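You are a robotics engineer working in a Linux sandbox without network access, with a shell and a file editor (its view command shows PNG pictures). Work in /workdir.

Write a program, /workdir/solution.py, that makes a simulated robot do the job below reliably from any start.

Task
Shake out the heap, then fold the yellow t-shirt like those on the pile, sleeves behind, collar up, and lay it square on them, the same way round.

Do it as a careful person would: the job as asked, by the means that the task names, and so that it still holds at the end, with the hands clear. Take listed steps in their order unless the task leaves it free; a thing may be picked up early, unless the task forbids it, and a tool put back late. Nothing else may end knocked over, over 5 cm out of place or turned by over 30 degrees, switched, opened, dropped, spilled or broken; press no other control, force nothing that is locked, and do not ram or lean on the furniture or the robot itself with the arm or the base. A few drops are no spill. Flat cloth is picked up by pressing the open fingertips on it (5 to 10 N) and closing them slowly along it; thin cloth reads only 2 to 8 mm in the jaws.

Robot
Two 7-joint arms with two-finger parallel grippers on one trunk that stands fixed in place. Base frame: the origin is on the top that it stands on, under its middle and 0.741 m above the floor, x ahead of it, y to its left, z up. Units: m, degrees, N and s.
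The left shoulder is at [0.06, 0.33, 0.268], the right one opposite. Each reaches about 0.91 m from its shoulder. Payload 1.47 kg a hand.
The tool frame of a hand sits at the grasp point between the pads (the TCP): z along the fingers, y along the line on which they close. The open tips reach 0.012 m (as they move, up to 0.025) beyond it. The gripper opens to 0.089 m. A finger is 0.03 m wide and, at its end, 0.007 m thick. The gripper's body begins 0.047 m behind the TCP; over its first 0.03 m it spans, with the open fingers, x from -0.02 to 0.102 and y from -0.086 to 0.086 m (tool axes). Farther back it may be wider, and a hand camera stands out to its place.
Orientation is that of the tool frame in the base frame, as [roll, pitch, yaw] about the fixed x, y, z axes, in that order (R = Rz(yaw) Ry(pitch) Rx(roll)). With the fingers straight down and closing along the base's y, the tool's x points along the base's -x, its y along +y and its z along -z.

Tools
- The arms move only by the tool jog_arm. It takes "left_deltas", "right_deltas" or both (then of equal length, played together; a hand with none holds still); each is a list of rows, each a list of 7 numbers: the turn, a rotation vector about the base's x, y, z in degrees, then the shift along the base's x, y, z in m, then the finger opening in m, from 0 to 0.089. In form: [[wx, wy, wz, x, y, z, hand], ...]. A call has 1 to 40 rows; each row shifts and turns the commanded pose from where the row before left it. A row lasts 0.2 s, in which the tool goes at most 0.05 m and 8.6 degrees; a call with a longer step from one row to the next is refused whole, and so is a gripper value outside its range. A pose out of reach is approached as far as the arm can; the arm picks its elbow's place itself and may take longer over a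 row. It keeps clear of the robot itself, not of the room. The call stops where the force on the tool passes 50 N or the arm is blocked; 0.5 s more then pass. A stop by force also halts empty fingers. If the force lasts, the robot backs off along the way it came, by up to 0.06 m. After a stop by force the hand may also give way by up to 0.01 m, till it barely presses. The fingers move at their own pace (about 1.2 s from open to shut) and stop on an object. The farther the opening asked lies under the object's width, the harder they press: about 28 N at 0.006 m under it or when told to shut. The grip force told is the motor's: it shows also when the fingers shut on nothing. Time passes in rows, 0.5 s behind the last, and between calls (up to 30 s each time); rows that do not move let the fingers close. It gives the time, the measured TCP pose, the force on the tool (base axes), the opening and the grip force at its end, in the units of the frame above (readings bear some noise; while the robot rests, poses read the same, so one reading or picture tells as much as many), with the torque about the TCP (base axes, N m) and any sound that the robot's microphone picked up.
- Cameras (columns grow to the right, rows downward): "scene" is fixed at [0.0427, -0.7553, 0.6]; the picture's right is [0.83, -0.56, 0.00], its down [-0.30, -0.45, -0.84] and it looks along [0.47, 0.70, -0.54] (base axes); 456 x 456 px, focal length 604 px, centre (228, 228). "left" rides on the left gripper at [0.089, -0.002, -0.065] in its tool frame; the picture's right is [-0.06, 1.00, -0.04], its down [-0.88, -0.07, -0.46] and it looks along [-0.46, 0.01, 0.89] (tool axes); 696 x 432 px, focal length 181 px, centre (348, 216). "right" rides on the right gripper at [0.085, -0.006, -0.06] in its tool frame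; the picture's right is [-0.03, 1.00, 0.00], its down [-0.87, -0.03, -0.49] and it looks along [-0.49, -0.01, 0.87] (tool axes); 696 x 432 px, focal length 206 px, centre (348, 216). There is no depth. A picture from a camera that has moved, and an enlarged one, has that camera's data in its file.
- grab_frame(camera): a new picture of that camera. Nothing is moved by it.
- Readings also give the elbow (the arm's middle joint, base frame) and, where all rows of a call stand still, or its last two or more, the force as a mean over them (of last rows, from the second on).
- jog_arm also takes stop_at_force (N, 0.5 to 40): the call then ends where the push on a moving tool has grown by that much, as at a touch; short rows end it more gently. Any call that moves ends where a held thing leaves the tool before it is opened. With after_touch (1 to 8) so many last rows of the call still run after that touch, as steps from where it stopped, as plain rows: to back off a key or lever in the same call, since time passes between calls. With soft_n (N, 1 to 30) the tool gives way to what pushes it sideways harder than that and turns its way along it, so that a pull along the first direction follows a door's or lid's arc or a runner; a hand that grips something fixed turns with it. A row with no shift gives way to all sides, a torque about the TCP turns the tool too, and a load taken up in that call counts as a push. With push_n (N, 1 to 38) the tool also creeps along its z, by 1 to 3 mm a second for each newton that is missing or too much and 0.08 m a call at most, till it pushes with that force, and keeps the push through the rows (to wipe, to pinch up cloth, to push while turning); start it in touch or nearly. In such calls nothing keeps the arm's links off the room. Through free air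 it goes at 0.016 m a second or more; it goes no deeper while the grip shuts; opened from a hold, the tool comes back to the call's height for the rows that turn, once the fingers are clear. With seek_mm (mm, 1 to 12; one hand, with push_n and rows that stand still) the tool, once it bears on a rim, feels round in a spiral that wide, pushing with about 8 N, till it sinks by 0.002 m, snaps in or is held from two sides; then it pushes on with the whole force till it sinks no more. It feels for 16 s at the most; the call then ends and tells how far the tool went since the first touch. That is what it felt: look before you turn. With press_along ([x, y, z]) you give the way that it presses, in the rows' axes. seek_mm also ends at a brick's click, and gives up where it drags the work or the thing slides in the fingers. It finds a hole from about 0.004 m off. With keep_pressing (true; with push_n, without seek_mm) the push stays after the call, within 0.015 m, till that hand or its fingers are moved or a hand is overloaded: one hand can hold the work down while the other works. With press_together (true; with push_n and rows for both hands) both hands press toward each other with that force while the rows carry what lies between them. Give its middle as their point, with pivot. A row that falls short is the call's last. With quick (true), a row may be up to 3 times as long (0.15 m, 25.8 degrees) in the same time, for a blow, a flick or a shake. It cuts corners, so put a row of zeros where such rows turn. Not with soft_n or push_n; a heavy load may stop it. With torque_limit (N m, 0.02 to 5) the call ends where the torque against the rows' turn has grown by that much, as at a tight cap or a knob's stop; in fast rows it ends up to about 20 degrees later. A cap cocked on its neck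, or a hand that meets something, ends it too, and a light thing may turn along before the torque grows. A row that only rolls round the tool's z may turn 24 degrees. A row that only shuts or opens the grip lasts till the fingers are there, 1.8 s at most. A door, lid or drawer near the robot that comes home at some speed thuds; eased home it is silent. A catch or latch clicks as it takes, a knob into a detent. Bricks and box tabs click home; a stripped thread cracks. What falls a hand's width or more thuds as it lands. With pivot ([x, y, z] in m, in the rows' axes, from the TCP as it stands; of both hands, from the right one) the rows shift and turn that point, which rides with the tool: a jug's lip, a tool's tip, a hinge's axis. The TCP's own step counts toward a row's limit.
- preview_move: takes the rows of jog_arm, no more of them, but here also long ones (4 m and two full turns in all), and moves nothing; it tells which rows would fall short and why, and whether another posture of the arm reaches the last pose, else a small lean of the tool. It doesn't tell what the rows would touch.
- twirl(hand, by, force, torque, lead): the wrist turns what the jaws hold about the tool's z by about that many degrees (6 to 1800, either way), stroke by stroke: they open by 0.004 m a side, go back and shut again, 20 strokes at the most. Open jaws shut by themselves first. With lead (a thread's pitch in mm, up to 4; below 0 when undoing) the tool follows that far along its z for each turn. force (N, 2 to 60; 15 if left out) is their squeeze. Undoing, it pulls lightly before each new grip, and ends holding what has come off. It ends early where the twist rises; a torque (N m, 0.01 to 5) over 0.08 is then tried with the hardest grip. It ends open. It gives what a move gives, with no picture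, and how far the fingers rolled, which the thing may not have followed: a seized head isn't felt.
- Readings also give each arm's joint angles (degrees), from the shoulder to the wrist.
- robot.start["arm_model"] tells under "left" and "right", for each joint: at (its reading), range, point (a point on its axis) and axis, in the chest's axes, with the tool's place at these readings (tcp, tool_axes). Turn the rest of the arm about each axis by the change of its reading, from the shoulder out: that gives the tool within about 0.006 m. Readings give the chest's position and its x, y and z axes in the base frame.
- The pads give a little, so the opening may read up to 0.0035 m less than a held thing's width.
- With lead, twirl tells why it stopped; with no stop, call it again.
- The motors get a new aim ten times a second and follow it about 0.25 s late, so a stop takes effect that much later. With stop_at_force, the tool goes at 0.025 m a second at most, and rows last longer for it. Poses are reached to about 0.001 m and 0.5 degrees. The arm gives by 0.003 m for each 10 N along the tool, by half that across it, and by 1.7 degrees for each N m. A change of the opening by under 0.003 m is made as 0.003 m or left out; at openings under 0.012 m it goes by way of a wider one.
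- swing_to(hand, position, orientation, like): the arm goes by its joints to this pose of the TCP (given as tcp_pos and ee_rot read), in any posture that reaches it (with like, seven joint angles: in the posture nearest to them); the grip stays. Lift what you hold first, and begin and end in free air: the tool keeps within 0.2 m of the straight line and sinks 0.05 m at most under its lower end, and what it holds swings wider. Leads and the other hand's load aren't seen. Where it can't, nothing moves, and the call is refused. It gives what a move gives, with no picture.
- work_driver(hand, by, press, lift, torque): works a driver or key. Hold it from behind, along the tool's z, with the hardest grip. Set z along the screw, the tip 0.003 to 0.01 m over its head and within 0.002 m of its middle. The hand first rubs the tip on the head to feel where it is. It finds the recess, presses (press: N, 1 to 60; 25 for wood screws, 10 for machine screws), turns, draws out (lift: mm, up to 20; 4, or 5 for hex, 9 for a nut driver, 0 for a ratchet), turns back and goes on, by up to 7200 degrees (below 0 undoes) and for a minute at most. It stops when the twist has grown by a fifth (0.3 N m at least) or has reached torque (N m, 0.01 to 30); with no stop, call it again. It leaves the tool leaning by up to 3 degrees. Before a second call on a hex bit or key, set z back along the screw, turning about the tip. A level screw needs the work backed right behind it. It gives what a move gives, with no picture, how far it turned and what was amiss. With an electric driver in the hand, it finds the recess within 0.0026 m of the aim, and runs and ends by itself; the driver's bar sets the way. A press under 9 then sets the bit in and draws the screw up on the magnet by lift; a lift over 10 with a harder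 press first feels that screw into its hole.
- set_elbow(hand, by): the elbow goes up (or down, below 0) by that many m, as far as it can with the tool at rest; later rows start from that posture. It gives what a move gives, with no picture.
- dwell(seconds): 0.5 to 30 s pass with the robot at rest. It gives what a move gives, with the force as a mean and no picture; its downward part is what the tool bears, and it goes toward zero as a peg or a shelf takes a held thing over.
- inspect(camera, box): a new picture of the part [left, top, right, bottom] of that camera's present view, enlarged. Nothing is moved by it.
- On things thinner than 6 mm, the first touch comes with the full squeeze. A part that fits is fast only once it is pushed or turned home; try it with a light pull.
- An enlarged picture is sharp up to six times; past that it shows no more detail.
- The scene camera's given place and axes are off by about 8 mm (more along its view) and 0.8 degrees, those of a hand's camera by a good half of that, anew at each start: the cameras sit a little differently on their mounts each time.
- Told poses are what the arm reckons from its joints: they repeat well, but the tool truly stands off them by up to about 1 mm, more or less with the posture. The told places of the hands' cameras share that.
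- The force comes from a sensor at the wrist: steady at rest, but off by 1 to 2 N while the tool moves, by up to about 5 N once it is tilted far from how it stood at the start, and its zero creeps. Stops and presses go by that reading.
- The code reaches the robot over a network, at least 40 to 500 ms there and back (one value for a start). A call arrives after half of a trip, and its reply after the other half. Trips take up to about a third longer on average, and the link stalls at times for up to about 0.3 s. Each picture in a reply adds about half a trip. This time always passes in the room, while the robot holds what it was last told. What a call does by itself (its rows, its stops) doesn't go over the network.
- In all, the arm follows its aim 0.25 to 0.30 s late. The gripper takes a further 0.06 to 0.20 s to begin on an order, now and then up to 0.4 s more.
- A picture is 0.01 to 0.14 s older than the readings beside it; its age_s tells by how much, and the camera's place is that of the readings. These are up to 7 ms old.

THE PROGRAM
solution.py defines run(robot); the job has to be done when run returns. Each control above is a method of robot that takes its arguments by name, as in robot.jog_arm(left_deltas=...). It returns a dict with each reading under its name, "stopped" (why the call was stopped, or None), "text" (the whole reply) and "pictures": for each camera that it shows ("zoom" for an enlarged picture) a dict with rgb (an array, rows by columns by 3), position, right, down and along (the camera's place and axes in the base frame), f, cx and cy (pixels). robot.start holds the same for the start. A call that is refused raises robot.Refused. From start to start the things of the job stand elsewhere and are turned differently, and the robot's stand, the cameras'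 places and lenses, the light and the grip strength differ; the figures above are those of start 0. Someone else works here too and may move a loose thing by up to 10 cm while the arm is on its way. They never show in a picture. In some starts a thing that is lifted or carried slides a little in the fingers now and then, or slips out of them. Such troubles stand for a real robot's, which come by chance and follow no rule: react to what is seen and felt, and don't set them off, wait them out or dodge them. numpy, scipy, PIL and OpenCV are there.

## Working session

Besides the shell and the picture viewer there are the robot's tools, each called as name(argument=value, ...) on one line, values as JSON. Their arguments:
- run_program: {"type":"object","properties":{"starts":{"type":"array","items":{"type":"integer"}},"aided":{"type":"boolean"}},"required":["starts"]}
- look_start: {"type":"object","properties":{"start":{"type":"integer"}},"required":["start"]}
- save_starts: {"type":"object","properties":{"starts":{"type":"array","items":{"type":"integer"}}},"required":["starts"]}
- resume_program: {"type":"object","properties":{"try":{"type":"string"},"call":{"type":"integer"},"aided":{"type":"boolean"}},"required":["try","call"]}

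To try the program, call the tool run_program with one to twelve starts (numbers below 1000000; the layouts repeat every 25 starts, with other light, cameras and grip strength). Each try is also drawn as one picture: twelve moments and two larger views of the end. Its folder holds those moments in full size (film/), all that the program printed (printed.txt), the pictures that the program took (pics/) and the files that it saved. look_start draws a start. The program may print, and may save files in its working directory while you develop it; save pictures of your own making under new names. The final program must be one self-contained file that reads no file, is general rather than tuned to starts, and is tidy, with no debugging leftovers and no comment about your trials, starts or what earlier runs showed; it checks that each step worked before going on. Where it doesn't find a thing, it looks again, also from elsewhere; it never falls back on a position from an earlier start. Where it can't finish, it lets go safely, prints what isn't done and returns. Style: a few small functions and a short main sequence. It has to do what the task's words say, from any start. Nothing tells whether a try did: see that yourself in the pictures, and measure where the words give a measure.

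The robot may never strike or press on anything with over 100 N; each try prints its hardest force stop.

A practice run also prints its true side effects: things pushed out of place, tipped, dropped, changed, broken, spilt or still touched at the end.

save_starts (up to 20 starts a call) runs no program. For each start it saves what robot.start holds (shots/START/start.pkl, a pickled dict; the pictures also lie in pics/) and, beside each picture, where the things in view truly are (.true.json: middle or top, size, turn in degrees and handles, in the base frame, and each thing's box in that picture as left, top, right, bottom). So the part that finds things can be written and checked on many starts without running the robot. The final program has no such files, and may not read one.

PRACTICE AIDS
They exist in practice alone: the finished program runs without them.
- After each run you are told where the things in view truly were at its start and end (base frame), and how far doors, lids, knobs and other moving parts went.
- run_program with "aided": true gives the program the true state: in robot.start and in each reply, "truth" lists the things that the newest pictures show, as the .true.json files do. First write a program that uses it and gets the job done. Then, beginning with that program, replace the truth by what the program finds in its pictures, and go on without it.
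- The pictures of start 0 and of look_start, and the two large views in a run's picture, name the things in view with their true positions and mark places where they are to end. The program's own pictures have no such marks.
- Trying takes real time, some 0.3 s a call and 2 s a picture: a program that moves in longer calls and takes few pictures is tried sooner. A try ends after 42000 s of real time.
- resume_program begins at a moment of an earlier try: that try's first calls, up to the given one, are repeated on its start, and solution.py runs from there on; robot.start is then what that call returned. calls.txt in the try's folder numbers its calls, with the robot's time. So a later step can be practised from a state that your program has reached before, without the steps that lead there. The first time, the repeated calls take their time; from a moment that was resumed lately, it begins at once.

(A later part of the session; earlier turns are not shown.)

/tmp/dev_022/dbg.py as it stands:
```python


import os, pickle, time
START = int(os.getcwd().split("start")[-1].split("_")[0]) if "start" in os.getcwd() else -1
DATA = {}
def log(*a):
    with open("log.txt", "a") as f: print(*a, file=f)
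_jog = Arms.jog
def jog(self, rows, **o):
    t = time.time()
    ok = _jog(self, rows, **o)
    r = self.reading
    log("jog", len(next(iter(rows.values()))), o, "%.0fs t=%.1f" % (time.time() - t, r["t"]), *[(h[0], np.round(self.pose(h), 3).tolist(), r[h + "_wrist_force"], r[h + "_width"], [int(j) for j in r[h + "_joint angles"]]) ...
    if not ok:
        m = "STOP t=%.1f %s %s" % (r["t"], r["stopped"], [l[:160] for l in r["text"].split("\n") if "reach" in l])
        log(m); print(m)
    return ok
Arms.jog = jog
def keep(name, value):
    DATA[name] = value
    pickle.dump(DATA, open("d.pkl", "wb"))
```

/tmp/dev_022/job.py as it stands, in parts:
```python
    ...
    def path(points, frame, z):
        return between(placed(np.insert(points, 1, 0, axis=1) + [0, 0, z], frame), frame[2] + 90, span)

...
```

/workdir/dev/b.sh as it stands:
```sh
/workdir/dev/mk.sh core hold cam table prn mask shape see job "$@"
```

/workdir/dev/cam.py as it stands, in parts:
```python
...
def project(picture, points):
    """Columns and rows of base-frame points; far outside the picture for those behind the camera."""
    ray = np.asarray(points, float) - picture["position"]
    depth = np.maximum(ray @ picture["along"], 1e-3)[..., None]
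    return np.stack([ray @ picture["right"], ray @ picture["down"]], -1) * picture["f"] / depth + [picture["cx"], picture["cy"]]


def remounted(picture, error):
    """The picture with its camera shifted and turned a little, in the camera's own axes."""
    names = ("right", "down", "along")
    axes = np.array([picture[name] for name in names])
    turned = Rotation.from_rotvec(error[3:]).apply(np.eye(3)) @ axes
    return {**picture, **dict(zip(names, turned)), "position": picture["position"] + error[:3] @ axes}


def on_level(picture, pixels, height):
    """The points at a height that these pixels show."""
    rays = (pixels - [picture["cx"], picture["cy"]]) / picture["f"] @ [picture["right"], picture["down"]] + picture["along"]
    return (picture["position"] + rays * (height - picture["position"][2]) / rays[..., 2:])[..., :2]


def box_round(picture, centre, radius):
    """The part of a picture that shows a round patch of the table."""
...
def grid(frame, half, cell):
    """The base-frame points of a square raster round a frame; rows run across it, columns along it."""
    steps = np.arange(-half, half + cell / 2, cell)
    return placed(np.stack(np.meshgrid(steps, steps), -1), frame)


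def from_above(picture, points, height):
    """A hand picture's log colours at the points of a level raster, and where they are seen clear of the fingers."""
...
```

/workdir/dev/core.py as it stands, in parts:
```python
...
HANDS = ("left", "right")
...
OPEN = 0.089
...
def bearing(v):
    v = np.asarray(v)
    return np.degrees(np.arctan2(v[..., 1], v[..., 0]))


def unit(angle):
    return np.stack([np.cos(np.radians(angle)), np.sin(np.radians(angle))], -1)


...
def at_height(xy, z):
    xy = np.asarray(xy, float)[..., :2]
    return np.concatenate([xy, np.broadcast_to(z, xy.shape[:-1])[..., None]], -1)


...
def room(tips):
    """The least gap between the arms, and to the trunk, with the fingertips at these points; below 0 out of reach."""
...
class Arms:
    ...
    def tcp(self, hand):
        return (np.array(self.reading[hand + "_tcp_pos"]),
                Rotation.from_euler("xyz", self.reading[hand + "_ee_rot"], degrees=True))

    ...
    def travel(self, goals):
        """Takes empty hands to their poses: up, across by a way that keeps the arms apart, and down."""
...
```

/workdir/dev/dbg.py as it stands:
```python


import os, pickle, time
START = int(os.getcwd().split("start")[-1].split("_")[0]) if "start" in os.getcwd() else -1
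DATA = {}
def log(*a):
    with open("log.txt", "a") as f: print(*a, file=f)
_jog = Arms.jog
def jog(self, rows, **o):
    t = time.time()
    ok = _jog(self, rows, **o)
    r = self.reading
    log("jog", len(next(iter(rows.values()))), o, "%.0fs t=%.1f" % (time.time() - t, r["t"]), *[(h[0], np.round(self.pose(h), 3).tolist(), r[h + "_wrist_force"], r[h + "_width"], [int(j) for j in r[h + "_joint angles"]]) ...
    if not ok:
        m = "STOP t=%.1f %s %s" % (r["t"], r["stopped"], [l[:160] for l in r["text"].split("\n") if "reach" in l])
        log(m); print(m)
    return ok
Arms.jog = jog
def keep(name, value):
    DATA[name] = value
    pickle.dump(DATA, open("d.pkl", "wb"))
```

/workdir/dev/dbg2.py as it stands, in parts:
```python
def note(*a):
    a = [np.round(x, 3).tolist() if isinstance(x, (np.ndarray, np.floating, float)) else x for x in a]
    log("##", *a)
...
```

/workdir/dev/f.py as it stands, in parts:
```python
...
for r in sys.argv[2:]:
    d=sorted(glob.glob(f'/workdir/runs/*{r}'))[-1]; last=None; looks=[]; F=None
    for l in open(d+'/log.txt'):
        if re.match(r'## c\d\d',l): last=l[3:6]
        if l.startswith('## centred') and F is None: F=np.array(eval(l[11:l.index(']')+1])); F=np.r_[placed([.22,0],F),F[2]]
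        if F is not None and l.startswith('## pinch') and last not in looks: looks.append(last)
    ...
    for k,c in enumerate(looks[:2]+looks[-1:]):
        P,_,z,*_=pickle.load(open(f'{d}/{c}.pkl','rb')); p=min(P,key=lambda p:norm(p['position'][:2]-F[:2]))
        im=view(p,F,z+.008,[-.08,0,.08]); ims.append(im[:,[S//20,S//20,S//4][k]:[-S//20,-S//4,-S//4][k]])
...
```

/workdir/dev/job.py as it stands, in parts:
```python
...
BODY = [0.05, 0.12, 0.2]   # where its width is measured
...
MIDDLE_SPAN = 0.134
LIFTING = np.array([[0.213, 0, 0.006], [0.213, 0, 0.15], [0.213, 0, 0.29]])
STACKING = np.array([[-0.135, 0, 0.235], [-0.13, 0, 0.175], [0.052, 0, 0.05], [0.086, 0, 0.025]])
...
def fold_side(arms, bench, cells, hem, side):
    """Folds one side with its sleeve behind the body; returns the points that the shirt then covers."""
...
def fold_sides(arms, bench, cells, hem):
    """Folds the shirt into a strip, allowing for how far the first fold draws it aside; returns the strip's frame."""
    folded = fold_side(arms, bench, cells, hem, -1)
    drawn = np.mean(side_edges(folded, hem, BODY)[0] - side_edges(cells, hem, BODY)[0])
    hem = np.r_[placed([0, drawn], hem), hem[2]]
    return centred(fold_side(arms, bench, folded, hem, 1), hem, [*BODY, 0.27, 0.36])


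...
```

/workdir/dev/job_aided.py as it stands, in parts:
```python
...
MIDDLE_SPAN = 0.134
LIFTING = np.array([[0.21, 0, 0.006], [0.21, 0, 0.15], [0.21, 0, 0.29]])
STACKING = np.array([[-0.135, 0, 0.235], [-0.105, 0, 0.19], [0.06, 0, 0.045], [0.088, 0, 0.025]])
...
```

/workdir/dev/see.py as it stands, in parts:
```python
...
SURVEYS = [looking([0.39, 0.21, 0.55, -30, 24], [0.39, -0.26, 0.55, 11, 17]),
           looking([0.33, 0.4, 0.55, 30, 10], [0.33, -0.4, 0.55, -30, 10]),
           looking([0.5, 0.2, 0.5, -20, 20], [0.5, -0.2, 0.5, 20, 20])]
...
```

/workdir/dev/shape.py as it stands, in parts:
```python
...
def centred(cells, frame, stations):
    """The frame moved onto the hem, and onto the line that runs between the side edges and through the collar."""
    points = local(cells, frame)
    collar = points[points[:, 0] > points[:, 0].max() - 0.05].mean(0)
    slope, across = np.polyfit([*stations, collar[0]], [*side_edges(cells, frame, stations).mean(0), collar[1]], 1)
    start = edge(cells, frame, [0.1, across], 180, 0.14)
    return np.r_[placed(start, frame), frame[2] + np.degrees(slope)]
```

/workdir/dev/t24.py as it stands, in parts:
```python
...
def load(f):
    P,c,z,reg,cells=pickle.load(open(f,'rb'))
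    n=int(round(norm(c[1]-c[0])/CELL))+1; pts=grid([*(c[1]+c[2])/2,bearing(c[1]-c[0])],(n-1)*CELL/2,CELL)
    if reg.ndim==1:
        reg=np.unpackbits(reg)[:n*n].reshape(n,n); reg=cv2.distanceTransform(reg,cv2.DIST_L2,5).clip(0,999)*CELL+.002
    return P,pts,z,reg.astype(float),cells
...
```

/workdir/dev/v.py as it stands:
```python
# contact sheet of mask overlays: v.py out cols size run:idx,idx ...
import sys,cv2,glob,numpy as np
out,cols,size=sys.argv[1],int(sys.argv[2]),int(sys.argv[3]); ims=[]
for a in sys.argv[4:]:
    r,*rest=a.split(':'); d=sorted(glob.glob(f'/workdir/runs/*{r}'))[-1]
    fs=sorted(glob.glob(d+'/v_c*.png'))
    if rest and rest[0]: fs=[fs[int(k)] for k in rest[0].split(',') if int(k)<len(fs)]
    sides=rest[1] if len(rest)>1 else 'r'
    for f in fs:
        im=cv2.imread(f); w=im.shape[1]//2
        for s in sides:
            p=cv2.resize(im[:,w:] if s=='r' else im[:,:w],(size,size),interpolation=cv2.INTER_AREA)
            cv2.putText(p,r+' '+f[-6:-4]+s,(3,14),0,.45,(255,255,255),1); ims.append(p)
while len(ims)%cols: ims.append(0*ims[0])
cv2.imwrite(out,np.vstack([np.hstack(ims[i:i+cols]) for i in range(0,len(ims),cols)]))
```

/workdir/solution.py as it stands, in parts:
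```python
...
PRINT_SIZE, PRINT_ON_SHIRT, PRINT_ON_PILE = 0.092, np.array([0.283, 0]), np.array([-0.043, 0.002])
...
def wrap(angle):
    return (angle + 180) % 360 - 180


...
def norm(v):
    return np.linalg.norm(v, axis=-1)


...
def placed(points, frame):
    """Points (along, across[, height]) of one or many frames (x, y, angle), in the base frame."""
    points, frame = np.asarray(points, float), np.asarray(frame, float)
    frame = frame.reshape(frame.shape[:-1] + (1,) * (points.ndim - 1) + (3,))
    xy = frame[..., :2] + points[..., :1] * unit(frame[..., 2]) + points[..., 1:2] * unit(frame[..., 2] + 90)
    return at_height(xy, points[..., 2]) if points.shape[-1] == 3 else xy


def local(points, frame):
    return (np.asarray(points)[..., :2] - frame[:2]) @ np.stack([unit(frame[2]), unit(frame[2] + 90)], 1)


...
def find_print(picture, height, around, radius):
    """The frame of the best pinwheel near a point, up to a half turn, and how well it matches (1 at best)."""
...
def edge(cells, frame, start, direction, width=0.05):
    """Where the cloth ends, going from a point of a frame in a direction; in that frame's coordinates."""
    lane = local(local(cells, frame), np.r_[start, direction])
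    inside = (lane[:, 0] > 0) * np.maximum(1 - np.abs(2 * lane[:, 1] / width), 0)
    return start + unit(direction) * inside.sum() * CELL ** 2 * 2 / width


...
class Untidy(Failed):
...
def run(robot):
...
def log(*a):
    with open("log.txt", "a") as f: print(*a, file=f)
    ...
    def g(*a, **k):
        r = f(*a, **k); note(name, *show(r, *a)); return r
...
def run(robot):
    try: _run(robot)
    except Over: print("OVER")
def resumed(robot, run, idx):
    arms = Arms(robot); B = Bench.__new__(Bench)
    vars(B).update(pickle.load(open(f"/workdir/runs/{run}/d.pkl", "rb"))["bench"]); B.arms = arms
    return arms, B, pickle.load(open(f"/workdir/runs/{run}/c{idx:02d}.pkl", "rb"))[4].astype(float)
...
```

```bash
cd /workdir; cat > dev/g.py <<'E'
# g.py run... : print frame in the flat / fold1 / strip frames, hem edge slope, top edge
import sys; sys.path.insert(0,'/workdir')
import os,pickle,glob,re; os.chdir('/tmp')
from solution import *
np.set_printoptions(precision=3,suppress=True,linewidth=200)
for r in sys.argv[1:]:
    d=sorted(glob.glob(f'/workdir/runs/*{r}'))[-1]; last=None; out=[]
    for l in open(d+'/log.txt'):
        if re.match(r'## c\d\d',l): last=l[3:6]
        if l.startswith('## centred'): out.append((last,np.array(eval(l[11:l.index(']')+1]))))
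    s=r[-3:]
    for c,F in out[:2]:
        P,_,z,_,cells=pickle.load(open(f'{d}/{c}.pkl','rb')); cells=cells.astype(float)
        best=None
        for dz in ((0.0,) if c==out[0][0] else (0.006,0.012,0.018)):
            f=[find_print(p,z+dz,placed(PRINT_ON_SHIRT,F),0.03)[0] for p in P]
            e=norm(f[0][:2]-f[1][:2])
            if best is None or e<best[0]: best=(e,dz,f)
        e,dz,f=best
        q=np.mean([np.r_[local(m,F),wrap(2*(m[2]-F[2]))/2] for m in f],0)
        h=[edge(cells,F,[.1,a],180,.03)[0] for a in (.06,-.06)]; t=[edge(cells,F,[.3,a],0,.04)[0] for a in (.055,-.055)]
        s+=' | F%.1f print %.3f %.3f %+.1f dz %.3f hem %+.1f top %+.1f L %.3f'%(F[2],*q,dz,-np.degrees((h[0]-h[1])/.12),-np.degrees((t[0]-t[1])/.11),np.mean(t))
    print(s,'|',[l.strip()[l.index('end')+10:][:26] for l in open(d+'/printed.txt') if 'end t' in l][:1])
E
python3 dev/g.py 047_start{552,557,573,566,553,563} 041_start{531,533,538,541,546,548}
```

```text
552 | F171.8 print 0.287 0.008 +1.3 dz 0.000 hem -0.1 top -0.2 L 0.434 | F171.9 print 0.284 0.006 +2.0 dz 0.018 hem +1.2 top +1.2 L 0.431 | ['([-0.002, 0.003], 3.3) [-0']
557 | F179.5 print 0.275 0.003 -1.1 dz 0.000 hem -0.3 top +2.9 L 0.421 | F179.2 print 0.273 -0.005 +0.3 dz 0.018 hem +3.4 top +5.2 L 0.421 | ['([-0.011, -0.004], 1.3) [-']
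573 | F135.6 print 0.279 0.000 -1.5 dz 0.000 hem +1.4 top +1.2 L 0.425 | F136.0 print 0.286 -0.003 -0.3 dz 0.018 hem -1.4 top +1.8 L 0.430 | ['([-0.002, 0.0], 0.2) [-0.1']
566 | F141.2 print 0.270 0.004 +0.9 dz 0.000 hem +2.0 top +2.2 L 0.415 | F140.2 print 0.280 0.002 +3.3 dz 0.018 hem +5.2 top +2.7 L 0.422 | ['([0.003, 0.001], 2.9) [-0.']
553 | F141.9 print 0.282 0.007 +1.4 dz 0.000 hem +1.2 top -0.2 L 0.432 | F141.7 print 0.284 0.006 +2.5 dz 0.018 hem +5.1 top +0.5 L 0.429 | ['([-0.001, 0.007], 4.7) [-0']
563 | F216.8 print 0.288 0.006 +1.3 dz 0.000 hem +2.4 top +2.2 L 0.436 | F216.2 print 0.286 0.003 +3.9 dz 0.018 hem +2.7 top +0.7 L 0.433 | ['([-0.0, 0.002], 1.8) [-0.1']
531 | F136.2 print 0.282 0.004 -1.4 dz 0.000 hem +1.8 top +3.7 L 0.428 | F136.0 print 0.279 -0.010 -1.7 dz 0.018 hem -0.0 top +5.6 L 0.422 | ['([-0.007, -0.011], 0.3) [-']
533 | F134.5 print 0.285 0.008 -0.8 dz 0.000 hem +1.7 top +3.6 L 0.431 | F134.1 print 0.281 -0.005 -1.3 dz 0.018 hem +1.9 top +3.9 L 0.427 | ['([-0.004, -0.006], 0.5) [-']
538 | F216.0 print 0.287 0.006 +0.7 dz 0.000 hem +0.5 top +2.0 L 0.434 | F216.2 print 0.286 -0.006 +1.5 dz 0.018 hem +2.3 top +3.5 L 0.433 | ['([0.002, -0.005], 2.5) [-0']
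541 | F142.2 print 0.285 -0.001 -0.7 dz 0.000 hem +1.6 top +3.2 L 0.437 | F141.6 print 0.286 -0.011 +2.2 dz 0.018 hem -0.9 top +5.9 L 0.431 | ['([0.004, -0.023], -1.4) [-']
546 | F150.7 print 0.286 0.004 -1.5 dz 0.000 hem +0.3 top +2.0 L 0.433 | F149.3 print 0.286 -0.008 +1.5 dz 0.018 hem +0.2 top +4.0 L 0.435 | ['([0.006, -0.01], -0.5) [-0']
548 | F135.3 print 0.287 -0.002 -2.2 dz 0.000 hem +0.1 top -0.3 L 0.432 | F135.1 print 0.286 -0.021 -1.2 dz 0.018 hem -2.9 top +3.1 L 0.427 | ['([0.0, -0.026], -5.8) [-0.']
```

```bash
cd /workdir; cat >> dev/res.py <<'E'
def extents(B):
    """true extents of the yellow shirt in the pile frame, from truth boxes seen along each edge's vertical plane"""
    A, out, ims = B.arms, [], []
    for hand, cam, head, axis, sign in (("right", (-0.13, 0.1), 180, 1, 1), ("left", (-0.13, -0.1), 180, 1, -1), ("right", (-0.115, 0.13), 90, 0, -1), ("right", (0.11, 0.13), 90, 0, 1)):
        poses = dict(SURVEYS[1]); h = B.pile[2] + head
        poses[hand] = np.r_[placed(cam, B.pile) - 0.087 * unit(h), 0.25, h, 0, 0]
        if room({k: p[:3] for k, p in poses.items()}) < 0.03: out.append(np.nan); continue
        A.opening.update(dict.fromkeys(HANDS, OPEN)); A.travel(poses)
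        r = A.robot.grab_frame(camera=hand); p = remounted(r["pictures"][hand], B.errors[HANDS.index(hand)])
        T = r.get("truth")
        z = remounted(A.robot.inspect(camera=hand, box=box_round(p, B.pile, 0.16))["pictures"]["zoom"], B.errors[HANDS.index(hand)]); z["tcp"] = A.tcp(hand)
        im = np.clip(np.exp(from_above(z, grid(B.pile, .15, .001), B.pile_z + .02)[0]) - 12, 0, 255).astype(np.uint8)[..., ::-1].copy()
        for k in ((95, 110), (115, 130))[1 - axis]:
            if axis: im[150 + sign * k, ::4] = (255, 0, 0)
            else: im[::4, 150 + sign * k] = (255, 0, 0)
        ims.append(np.rot90(im[::-1]))
        if not T: continue
        T = T["things"] if isinstance(T, dict) else T
        b = [t for t in T if "yellow" in t["name"]][0]["box"]; b = b[hand] if isinstance(b, dict) else b
        row = project(p, at_height(placed([0.06 * axis, 0], B.pile), B.pile_z + 0.015))[1]
        out.append(sign * max(sign * local(on_level(p, np.array([[b[0], row], [b[2], row]]), B.pile_z + 0.015), B.pile)[:, axis]))
        note("cam", local(p["position"], B.pile), b)
    cv2.imwrite("edges.png", np.hstack(ims)); print("ext", np.round(out, 3))
def truth2(B):
    T = B.arms.robot.grab_frame(camera="right").get("truth")
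    if not T: return
    T = T["things"] if isinstance(T, dict) else T
    s = [t for t in T if "yellow" in t["name"]][0]
    print("mm", *[k + " " + str(np.round(1000 * local(np.array(s[k]), B.pile)).astype(int).tolist()).replace(" ", "") for k in ("centre", "corners", "own_corners", "neck")], "top", round(s["top_z"] - B.pile_z, 3))
E
cat > dev/x10.py <<'E'
_c = check_pile
def check_pile(B):
    try: _c(B)
    finally: truth2(B); extents(B)
E
python3 - <<'E'
import re
p='/workdir/dev/job.py'; s=open(p).read()
s=s.replace("LIFTING = np.array([[0.213, 0, 0.006], [0.213, 0, 0.15], [0.213, 0, 0.29]])","LIFTING = np.array([[0.21, 0, 0.006], [0.21, 0, 0.15], [0.21, 0, 0.29]])")
s=s.replace('''    return centred(fold_side(arms, bench, folded, hem, 1), hem, [*BODY, 0.27, 0.36])
''','''    folded = fold_side(arms, bench, folded, hem, 1)
    return squared(folded, centred(folded, hem, [*BODY, 0.27, 0.36]))


def squared(cells, strip):
    """A strip's frame, moved so that its middle lies a packet's length from the collar and runs as the hem does."""
    collar = np.mean([edge(cells, strip, [0.3, across], 0, 0.04)[0] for across in (0.055, -0.055)])
    left, right = (edge(cells, strip, [0.1, across], 180, 0.03) for across in (0.06, -0.06))
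    angle = strip[2] + np.clip(0.7 * (bearing(left - right) - 90), -4, 4)
    return np.r_[placed([collar - 0.22, 0], strip) - LIFTING[0, 0] * unit(angle), angle]
''')
open(p,'w').write(s)
p='/workdir/dev/dbg.py'; s=open(p).read()
s=s.replace("log(m); print(m)","log(m)\n        if r['stopped'] or len(next(iter(rows.values()))) != 6: print(m)")
open(p,'w').write(s)
E
dev/b.sh dbg dbg2 res x10
```

```text
(no output)
```

run_program(starts=[577,550,556,558,571,560], aided=true)

```text
start 577: the program crashed; ended at 190 s after 148 calls; force stops 0; side effects: none; picture: runs/048_start577/film.png
truly, at the start (base frame, m): yellow t-shirt middle [0.257, -0.275, 0.031], its own corners (two of the hem, then the upper outer ends) [[0.229, -0.201, 0.001], [0.258, -0.268, 0.001], [0.178, -0.352, 0.0], [0.314, -0.2, 0.0]], the middle of its top edge [0.261, -0.362, 0.005], 21% lying open; folded t-shirt middle [0.385, 0.188, 0.031], turned 115.0 degrees; folded t-shirt middle [0.384, 0.2, 0.009], turned 113.0 degrees
truly, at the end (base frame, m): yellow t-shirt middle [0.401, 0.198, 0.054], its own corners (two of the hem, then the upper outer ends) [[0.331, 0.111, 0.049], [0.307, 0.204, 0.064], [0.371, 0.163, 0.051], [0.352, 0.209, 0.057]], the middle of its top edge [0.305, 0.146, 0.049], 29% lying open; folded t-shirt middle [0.385, 0.188, 0.031], turned 115.0 degrees; folded t-shirt middle [0.384, 0.2, 0.009], turned 113.0 degrees
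end t=186 ([-0.006, 0.004], 0.8) [-0.128 -0.117] [0.107 0.112] pile [3.8700e-01 1.8800e-01 2.0588e+02] -0.0014 0.0365
mm centre [-17,-2] corners [[80,-97],[84,95],[-113,91],[-109,-94]] own_corners [[84,45],[65,-49],[25,16],[22,-34]] neck [92,2] top 0.041
Traceback (most recent call last):
  File "solution.py", line 1060, in run
    try: _run(robot)
         ~~~~^^^^^^^
  File "solution.py", line 970, in run
    check_pile(bench)
    ~~~~~~~~~~^^^^^^^
  File "solution.py", line 1125, in check_pile
    finally: truth2(B); extents(B)
                        ~~~~~~~^^^
  File "solution.py", line 1111, in extents
    b = [t for t in T if "yellow" in t["name"]][0]["box"]; b = b[hand] if isinstance(b, dict) else b
        ~~~~~~~~~~~~~~~~~~~~~~~~~~~~~~~~~~~~~~~~~~^^^^^^^
KeyError: 'box'

start 550: the program ran to its end; ended at 436 s after 274 calls; force stops 0; side effects: none; picture: runs/048_start550/film.png
truly, at the start (base frame, m): yellow t-shirt middle [0.414, -0.262, 0.031], its own corners (two of the hem, then the upper outer ends) [[0.353, -0.211, 0.0], [0.411, -0.255, 0.0], [0.382, -0.368, 0.0], [0.426, -0.169, 0.0]], the middle of its top edge [0.459, -0.336, 0.004], 20% lying open; folded t-shirt middle [0.213, 0.15, 0.03], turned 113.0 degrees; folded t-shirt middle [0.212, 0.159, 0.009], turned 110.0 degrees
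truly, at the end (base frame, m): yellow t-shirt middle [0.372, -0.197, 0.004], its own corners (two of the hem, then the upper outer ends) [[0.638, -0.175, 0.01], [0.457, 0.064, 0.01], [0.206, -0.101, 0.005], [0.425, -0.437, 0.001]], the middle of its top edge [0.222, -0.315, 0.0], 92% lying open
STOP t=188.6 None ["left hand out of reach, approached as far as the arm can: row 2 (row 2: the arm would meet the robot's body; short by 0.009 m and 0.0 degrees)"]
FAILED t=189 the shirt slipped or the arms were stopped
STOP t=386.1 None ['left hand out of reach, approached as far as the arm can: row 6 (row 6: the arm would meet the other arm; short by 0.023 m and 6.0 degrees)']
FAILED t=386 the shirt slipped or the arms were stopped
STOP t=388.6 None ['left hand out of reach, approached as far as the arm can: row 1 (row 1: the arm would meet the other arm; short by 0.013 m and 1.0 degrees)']
OVER

start 556: the program crashed; ended at 202 s after 146 calls; force stops 0; side effects: none; picture: runs/048_start556/film.png
truly, at the start (base frame, m): yellow t-shirt middle [0.31, -0.425, 0.024], its own corners (two of the hem, then the upper outer ends) [[0.307, -0.346, -0.007], [0.314, -0.418, -0.007], [0.21, -0.472, -0.007], [0.388, -0.371, -0.007]], the middle of its top edge [0.286, -0.508, -0.003], 21% lying open; folded t-shirt middle [0.44, 0.112, 0.023], turned 64.0 degrees; folded t-shirt middle [0.447, 0.114, 0.002], turned 61.0 degrees
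truly, at the end (base frame, m): yellow t-shirt middle [0.452, 0.111, 0.049], its own corners (two of the hem, then the upper outer ends) [[0.341, 0.104, 0.035], [0.399, 0.21, 0.038], [0.401, 0.119, 0.048], [0.418, 0.16, 0.064]], the middle of its top edge [0.355, 0.164, 0.035], 27% lying open; folded t-shirt middle [0.44, 0.112, 0.023], turned 64.0 degrees; folded t-shirt middle [0.447, 0.114, 0.002], turned 61.0 degrees
end t=196 ([0.007, -0.005], 0.6) [-0.12  -0.103] [0.116 0.096] pile [4.40000e-01 1.13000e-01 1.53464e+02] -0.0086 0.0288
mm centre [-11,-4] corners [[81,97],[-108,78],[-102,-93],[110,-66]] own_corners [[85,52],[80,-69],[38,12],[41,-32]] neck [99,-8] top 0.043
Traceback (most recent call last):
  File "solution.py", line 1060, in run
    try: _run(robot)
         ~~~~^^^^^^^
  File "solution.py", line 970, in run
    check_pile(bench)
    ~~~~~~~~~~^^^^^^^
  File "solution.py", line 1125, in check_pile
    finally: truth2(B); extents(B)
                        ~~~~~~~^^^
  File "solution.py", line 1111, in extents
    b = [t for t in T if "yellow" in t["name"]][0]["box"]; b = b[hand] if isinstance(b, dict) else b
        ~~~~~~~~~~~~~~~~~~~~~~~~~~~~~~~~~~~~~~~~~~^^^^^^^
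KeyError: 'box'

start 558: the program crashed; ended at 203 s after 150 calls; force stops 0; side effects: none; picture: runs/048_start558/film.png
truly, at the start (base frame, m): yellow t-shirt middle [0.55, -0.364, 0.025], its own corners (two of the hem, then the upper outer ends) [[0.49, -0.312, -0.005], [0.548, -0.357, -0.005], [0.517, -0.47, -0.006], [0.564, -0.271, -0.006]], the middle of its top edge [0.594, -0.439, -0.002], 21% lying open; folded t-shirt middle [0.277, 0.059, 0.024], turned 112.0 degrees; folded t-shirt middle [0.279, 0.065, 0.003], turned 109.0 degrees
truly, at the end (base frame, m): yellow t-shirt middle [0.289, 0.069, 0.049], its own corners (two of the hem, then the upper outer ends) [[0.221, -0.034, 0.045], [0.178, 0.097, 0.042], [0.263, 0.035, 0.054], [0.243, 0.087, 0.062]], the middle of its top edge [0.187, 0.033, 0.037], 28% lying open; folded t-shirt middle [0.277, 0.059, 0.024], turned 112.0 degrees; folded t-shirt middle [0.279, 0.065, 0.003], turned 109.0 degrees
end t=197 ([-0.003, -0.005], -0.7) [-0.12  -0.104] [0.113 0.102] pile [2.79000e-01 6.00000e-02 2.02006e+02] -0.0069 0.0288
mm centre [-12,-5] corners [[78,97],[-110,78],[-111,-86],[96,-81]] own_corners [[89,65],[80,-72],[25,17],[24,-39]] neck [96,-9] top 0.044
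Traceback (most recent call last):
  File "solution.py", line 1060, in run
    try: _run(robot)
         ~~~~^^^^^^^
  File "solution.py", line 970, in run
    check_pile(bench)
    ~~~~~~~~~~^^^^^^^
  File "solution.py", line 1125, in check_pile
    finally: truth2(B); extents(B)
                        ~~~~~~~^^^
  File "solution.py", line 1111, in extents
    b = [t for t in T if "yellow" in t["name"]][0]["box"]; b = b[hand] if isinstance(b, dict) else b
        ~~~~~~~~~~~~~~~~~~~~~~~~~~~~~~~~~~~~~~~~~~^^^^^^^
KeyError: 'box'

start 571: the program crashed; ended at 181 s after 149 calls; force stops 0; side effects: none; picture: runs/048_start571/film.png
truly, at the start (base frame, m): yellow t-shirt middle [0.497, -0.346, 0.03], its own corners (two of the hem, then the upper outer ends) [[0.434, -0.298, -0.001], [0.495, -0.339, -0.001], [0.47, -0.453, -0.001], [0.506, -0.252, -0.001]], the middle of its top edge [0.546, -0.418, 0.003], 20% lying open; folded t-shirt middle [0.258, 0.081, 0.029], turned 140.0 degrees; folded t-shirt middle [0.253, 0.086, 0.008], turned 137.0 degrees
truly, at the end (base frame, m): yellow t-shirt middle [0.262, 0.09, 0.052], its own corners (two of the hem, then the upper outer ends) [[0.239, -0.04, 0.057], [0.151, 0.052, 0.052], [0.257, 0.051, 0.051], [0.214, 0.097, 0.062]], the middle of its top edge [0.203, 0.002, 0.047], 27% lying open; folded t-shirt middle [0.258, 0.081, 0.029], turned 140.0 degrees; folded t-shirt middle [0.253, 0.086, 0.008], turned 137.0 degrees
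end t=178 ([-0.005, 0.006], 1.1) [-0.118 -0.106] [0.106 0.104] pile [2.57000e-01 8.00000e-02 2.30482e+02] -0.0029 0.0328
mm centre [-11,-2] corners [[85,-93],[94,103],[-103,84],[-108,-91]] own_corners [[104,63],[89,-64],[22,19],[14,-44]] neck [94,8] top 0.046
Traceback (most recent call last):
  File "solution.py", line 1060, in run
    try: _run(robot)
         ~~~~^^^^^^^
  File "solution.py", line 970, in run
    check_pile(bench)
    ~~~~~~~~~~^^^^^^^
  File "solution.py", line 1125, in check_pile
    finally: truth2(B); extents(B)
                        ~~~~~~~^^^
  File "solution.py", line 1111, in extents
    b = [t for t in T if "yellow" in t["name"]][0]["box"]; b = b[hand] if isinstance(b, dict) else b
        ~~~~~~~~~~~~~~~~~~~~~~~~~~~~~~~~~~~~~~~~~~^^^^^^^
KeyError: 'box'

start 560: the program crashed; ended at 214 s after 148 calls; force stops 0; side effects: none; picture: runs/048_start560/film.png
truly, at the start (base frame, m): yellow t-shirt middle [0.53, -0.305, 0.03], its own corners (two of the hem, then the upper outer ends) [[0.465, -0.259, -0.001], [0.527, -0.298, -0.001], [0.506, -0.413, -0.001], [0.535, -0.211, -0.001]], the middle of its top edge [0.58, -0.376, 0.003], 21% lying open; folded t-shirt middle [0.276, 0.118, 0.029], turned 117.0 degrees; folded t-shirt middle [0.271, 0.129, 0.008], turned 115.0 degrees
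truly, at the end (base frame, m): yellow t-shirt middle [0.288, 0.124, 0.053], its own corners (two of the hem, then the upper outer ends) [[0.241, 0.006, 0.044], [0.198, 0.116, 0.046], [0.243, 0.087, 0.046], [0.222, 0.145, 0.064]], the middle of its top edge [0.194, 0.064, 0.041], 30% lying open; folded t-shirt middle [0.276, 0.118, 0.029], turned 117.0 degrees; folded t-shirt middle [0.271, 0.129, 0.008], turned 115.0 degrees
end t=210 ([0.002, 0.007], -0.3) [-0.115 -0.105] [0.115 0.107] pile [2.79000e-01 1.20000e-01 2.07396e+02] -0.0022 0.0337
mm centre [-10,0] corners [[90,98],[-109,89],[-106,-92],[89,-104]] own_corners [[86,84],[73,-34],[47,13],[39,-49]] neck [101,10] top 0.042
Traceback (most recent call last):
  File "solution.py", line 1060, in run
    try: _run(robot)
         ~~~~^^^^^^^
  File "solution.py", line 970, in run
    check_pile(bench)
    ~~~~~~~~~~^^^^^^^
  File "solution.py", line 1125, in check_pile
    finally: truth2(B); extents(B)
                        ~~~~~~~^^^
  File "solution.py", line 1111, in extents
    b = [t for t in T if "yellow" in t["name"]][0]["box"]; b = b[hand] if isinstance(b, dict) else b
        ~~~~~~~~~~~~~~~~~~~~~~~~~~~~~~~~~~~~~~~~~~^^^^^^^
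KeyError: 'box'
```

```bash
cd /workdir; grep -n -B7 -A3 "STOP t=188" runs/048_start550/log.txt | cut -c1-330; echo; grep -E '^## (centred|find_hem|best_place|pinch|FAILED)' runs/048_start550/log.txt | cut -c1-170; grep -n -B5 -A5 "STOP t=386" runs/048_start550/log.txt | cut -c1-330
```

```text
106-jog 3 {'push_n': 7} 10s t=174.9 ('l', [0.503, -0.104, 0.008, 31.552, -8.211, -5.739], [0.0, -0.3, 0.0], 0.0699, [31, 45, 12, 85, 0, 52, 71]) ('r', [0.392, -0.175, 0.008, 31.717, 8.147, 5.268], [0.0, 0.3, 0.4], 0.0695, [2, 1, 22, 159, 4, 9, -11])
107-jog 4 {'push_n': 7} 13s t=176.4 ('l', [0.503, -0.107, -0.001, 31.561, -8.073, -5.772], [-0.4, 0.1, 4.7], 0.0703, [31, 46, 12, 85, 0, 51, 71]) ('r', [0.393, -0.174, -0.0, 31.717, 8.147, 5.268], [-1.2, 0.1, 4.4], 0.0699, [2, 3, 21, 158, 0, 8, -8])
108-jog 13 {'push_n': 7} 53s t=179.7 ('l', [0.504, -0.108, 0.005, 31.584, -7.66, -5.872], [0.2, -1.0, 7.6], 0.0076, [31, 45, 12, 85, 0, 51, 72]) ('r', [0.395, -0.172, 0.006, 31.982, 8.672, 5.182], [-0.5, 1.5, 7.7], 0.0072, [2, 2, 21, 158, 1, 8, -8])
109-## pinch 0.07 [0.0076, 0.0072] [0.005, 0.006]
110-jog 29 {} 98s t=186.2 ('l', [0.062, 0.16, 0.265, 113.681, 4.076, -9.787], [-0.1, -1.3, -0.6], 0.0072, [32, -91, 21, 154, 28, 105, 157]) ('r', [0.114, 0.033, 0.267, 113.342, -4.259, 8.618], [-0.2, 0.9, -0.2], 0.0072, [40, -33, 29, 134, 24, 70, -54])
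111-jog 3 {} 19s t=187.4 ('l', [0.062, 0.16, 0.265, 113.572, 3.967, -9.834], [0.0, -1.0, -0.8], 0.0072, [32, -91, 21, 154, 28, 104, 157]) ('r', [0.114, 0.033, 0.267, 113.242, -4.283, 8.717], [-0.2, 0.9, 0.0], 0.0072, [40, -34, 29, 134, 25, 70, -54])
112-jog 14 {} 17s t=188.6 ('l', [0.064, 0.16, 0.248, 113.565, 3.675, -9.416], [-0.1, -0.6, -0.6], 0.0072, [32, -92, 23, 157, 29, 104, 156]) ('r', [0.118, 0.035, 0.241, 113.6, -3.963, 9.072], [-0.2, 0.6, -0.1], 0.0072, [40, -33, 30, 138, 25, 65, -55])
113:STOP t=188.6 None ["left hand out of reach, approached as far as the arm can: row 2 (row 2: the arm would meet the robot's body; short by 0.009 m and 0.0 degrees)"]
114-## FAILED the shirt slipped or the arms were stopped
115-jog 6 {} 24s t=190.5 ('l', [0.06, 0.171, 0.314, 113.556, 3.583, -9.456], [-0.1, 0.0, -0.8], 0.0353, [31, -84, 16, 145, 24, 108, 157])
116-jog 41 {} 100s t=200.0 ('r', [0.24, -0.16, 0.028, 43.0, 0.078, 0.21], [0.0, 0.2, 1.7], 0.0072, [22, -24, 27, 172, 22, 31, -14]) ('l', [0.359, 0.561, 0.4, 37.5, 0.122, -0.159], [0.0, -0.3, -0.1], 0.0353, [74, -64, -44, 95, -52, 126, 51])

## find_hem None
## best_place <lambda> [0.439, -0.285, 105.0] -1 room [0.047, 0.095, 0.187, 0.182]
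## pinch 0.04 [0.0068, 0.0061] [0.004, 0.002]
## find_hem [0.385, -0.024, 287.0] [[0.154, 0.158, 0.171], [-0.156, -0.159, -0.178]] [0.272, 0.266]
## best_place to_fold [0.562, -0.313, 127.5] -1 room [0.055, 0.126, 0.182, 0.183]
## pinch 0.032 [0.0042, 0.003] [0.002, 0.002]
## find_hem [0.569, -0.317, 126.0] [[0.159, 0.16, 0.159], [-0.16, -0.16, -0.159]] [0.414, 0.421]
## centred [0.57, -0.32, 125.747] [[0.158, 0.16, 0.16, 0.217, 0.176], [-0.159, -0.16, -0.158, -0.2, -0.173]]
## pinch 0.045 [0.0057, 0.0034] [0.002, 0.003]
## pinch 0.045 [0.0034, 0.0065] [0.002, 0.003]
## centred [0.571, -0.315, 125.242] [[0.091, 0.092, 0.089, 0.085, 0.083], [-0.097, -0.087, -0.088, -0.089, -0.084]]
## pinch 0.07 [0.0076, 0.0072] [0.005, 0.006]
## FAILED the shirt slipped or the arms were stopped
## find_hem None
## best_place <lambda> [0.439, -0.285, 105.0] -1 room [0.047, 0.095, 0.187, 0.182]
## pinch 0.04 [0.0042, 0.0084] [0.002, 0.01]
## find_hem None
## best_place <lambda> [0.447, -0.329, 105.0] -1 room [0.036, 0.082, 0.179, 0.174]
## pinch 0.04 [0.0046, 0.0034] [0.003, 0.003]
## find_hem [0.379, -0.056, 284.0] [[0.169, 0.171, 0.167], [-0.164, -0.173, -0.177]] [0.294, 0.297]
## best_place to_fold [0.562, -0.313, 127.5] -1 room [0.055, 0.126, 0.182, 0.183]
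## pinch 0.032 [0.0049, 0.0023] [0.002, 0.004]
## find_hem [0.634, -0.08, 207.0] [[0.158, 0.152, 0.144], [-0.141, -0.161, -0.183]] [0.395, 0.398]
## best_place to_fold [0.562, -0.313, 127.5] -1 room [0.055, 0.126, 0.182, 0.183]
## pinch 0.032 [0.003, 0.0023] [0.001, 0.002]
## find_hem [0.567, -0.307, 124.0] [[0.158, 0.155, 0.153], [-0.148, -0.157, -0.162]] [0.396, 0.409]
## best_place <lambda> [0.334, 0.04, -75.0] 1 room [0.144, 0.148, 0.11, 0.087]
## pinch 0.032 [0.0027, 0.0027] [0.007, 0.002]
## FAILED the shirt slipped or the arms were stopped
## find_hem [0.603, -0.312, 128.0] [[0.141, 0.151, 0.174], [-0.143, -0.149, -0.183]] [0.361, 0.366]
## best_place <lambda> [0.242, -0.302, 37.5] 1.0 room [0.132, 0.11, 0.056, 0.034]
## pinch 0.032 [0.0042, 0.0042] [0.002, 0.002]
216-jog 3 {'push_n': 7} 8s t=380.9 ('l', [0.443, -0.386, 0.007, 108.497, 11.397, -21.622], [-2.4, 2.4, 5.5], 0.0319, [-95, -86, 110, 43, 81, 55, 148]) ('r', [0.679, -0.228, 0.003, 153.5, 0.089, 0.179], [-0.9, 0.1, 4.1], 0.0319, [3, 44, 7, 87, -6, 48, -140])
217-jog 4 {'push_n': 7} 12s t=382.4 ('l', [0.443, -0.387, 0.007, 108.497, 11.397, -21.622], [-2.6, 3.0, 5.6], 0.0319, [-95, -86, 110, 43, 81, 55, 148]) ('r', [0.679, -0.228, 0.002, 153.5, 0.134, 0.045], [-1.8, -0.4, 7.8], 0.0323, [3, 44, 7, 87, -7, 48, -140])
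218-jog 5 {'push_n': 7} 15s t=384.0 ('l', [0.445, -0.386, 0.007, 108.751, 12.149, -21.462], [0.6, 0.2, 6.7], 0.0027, [-95, -86, 110, 43, 81, 55, 148]) ('r', [0.679, -0.229, 0.002, 153.7, 0.135, -0.178], [-1.4, -1.1, 5.9], 0.0027, [3, 44, 7, 87, -7, 48, -140])
219-## pinch 0.032 [0.0027, 0.0027] [0.007, 0.002]
220-jog 23 {} 18s t=386.1 ('l', [0.427, -0.365, 0.159, 103.022, 9.392, -18.486], [-0.3, 0.4, -0.3], 0.0027, [-93, -72, 104, 46, 74, 72, 144]) ('r', [0.67, -0.24, 0.174, 143.5, 0.158, 0.381], [-0.3, 0.2, -0.2], 0.0023, [2, 30, 8, 80, -4, 68, -132])
221:STOP t=386.1 None ['left hand out of reach, approached as far as the arm can: row 6 (row 6: the arm would meet the other arm; short by 0.023 m and 6.0 degrees)']
222-## FAILED the shirt slipped or the arms were stopped
223-jog 6 {} 10s t=387.8 ('l', [0.426, -0.363, 0.164, 103.022, 9.392, -18.486], [-0.6, 0.2, -0.8], 0.035, [-92, -71, 104, 47, 74, 72, 144])
224-STOP t=387.8 None ['left hand out of reach, approached as far as the arm can: row 5 (row 5: the arm would meet the other arm; short by 0.03 m and 0.0 degrees)']
225-jog 50 {} 5s t=388.6 ('r', [0.67, -0.239, 0.18, 141.8, 0.169, 0.376], [-0.5, 0.5, -0.7], 0.0023, [2, 30, 8, 80, -4, 69, -131]) ('l', [0.426, -0.363, 0.165, 103.027, 9.414, -18.583], [-0.5, 0.2, -0.4], 0.035, [-92, -71, 104, 47, 74, 72, 144])
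226-STOP t=388.6 None ['left hand out of reach, approached as far as the arm can: row 1 (row 1: the arm would meet the other arm; short by 0.013 m and 1.0 degrees)']
```

```bash
cd /workdir; python3 dev/v.py /tmp/a.png 6 300 048_start550
```

```text
(no output)
```

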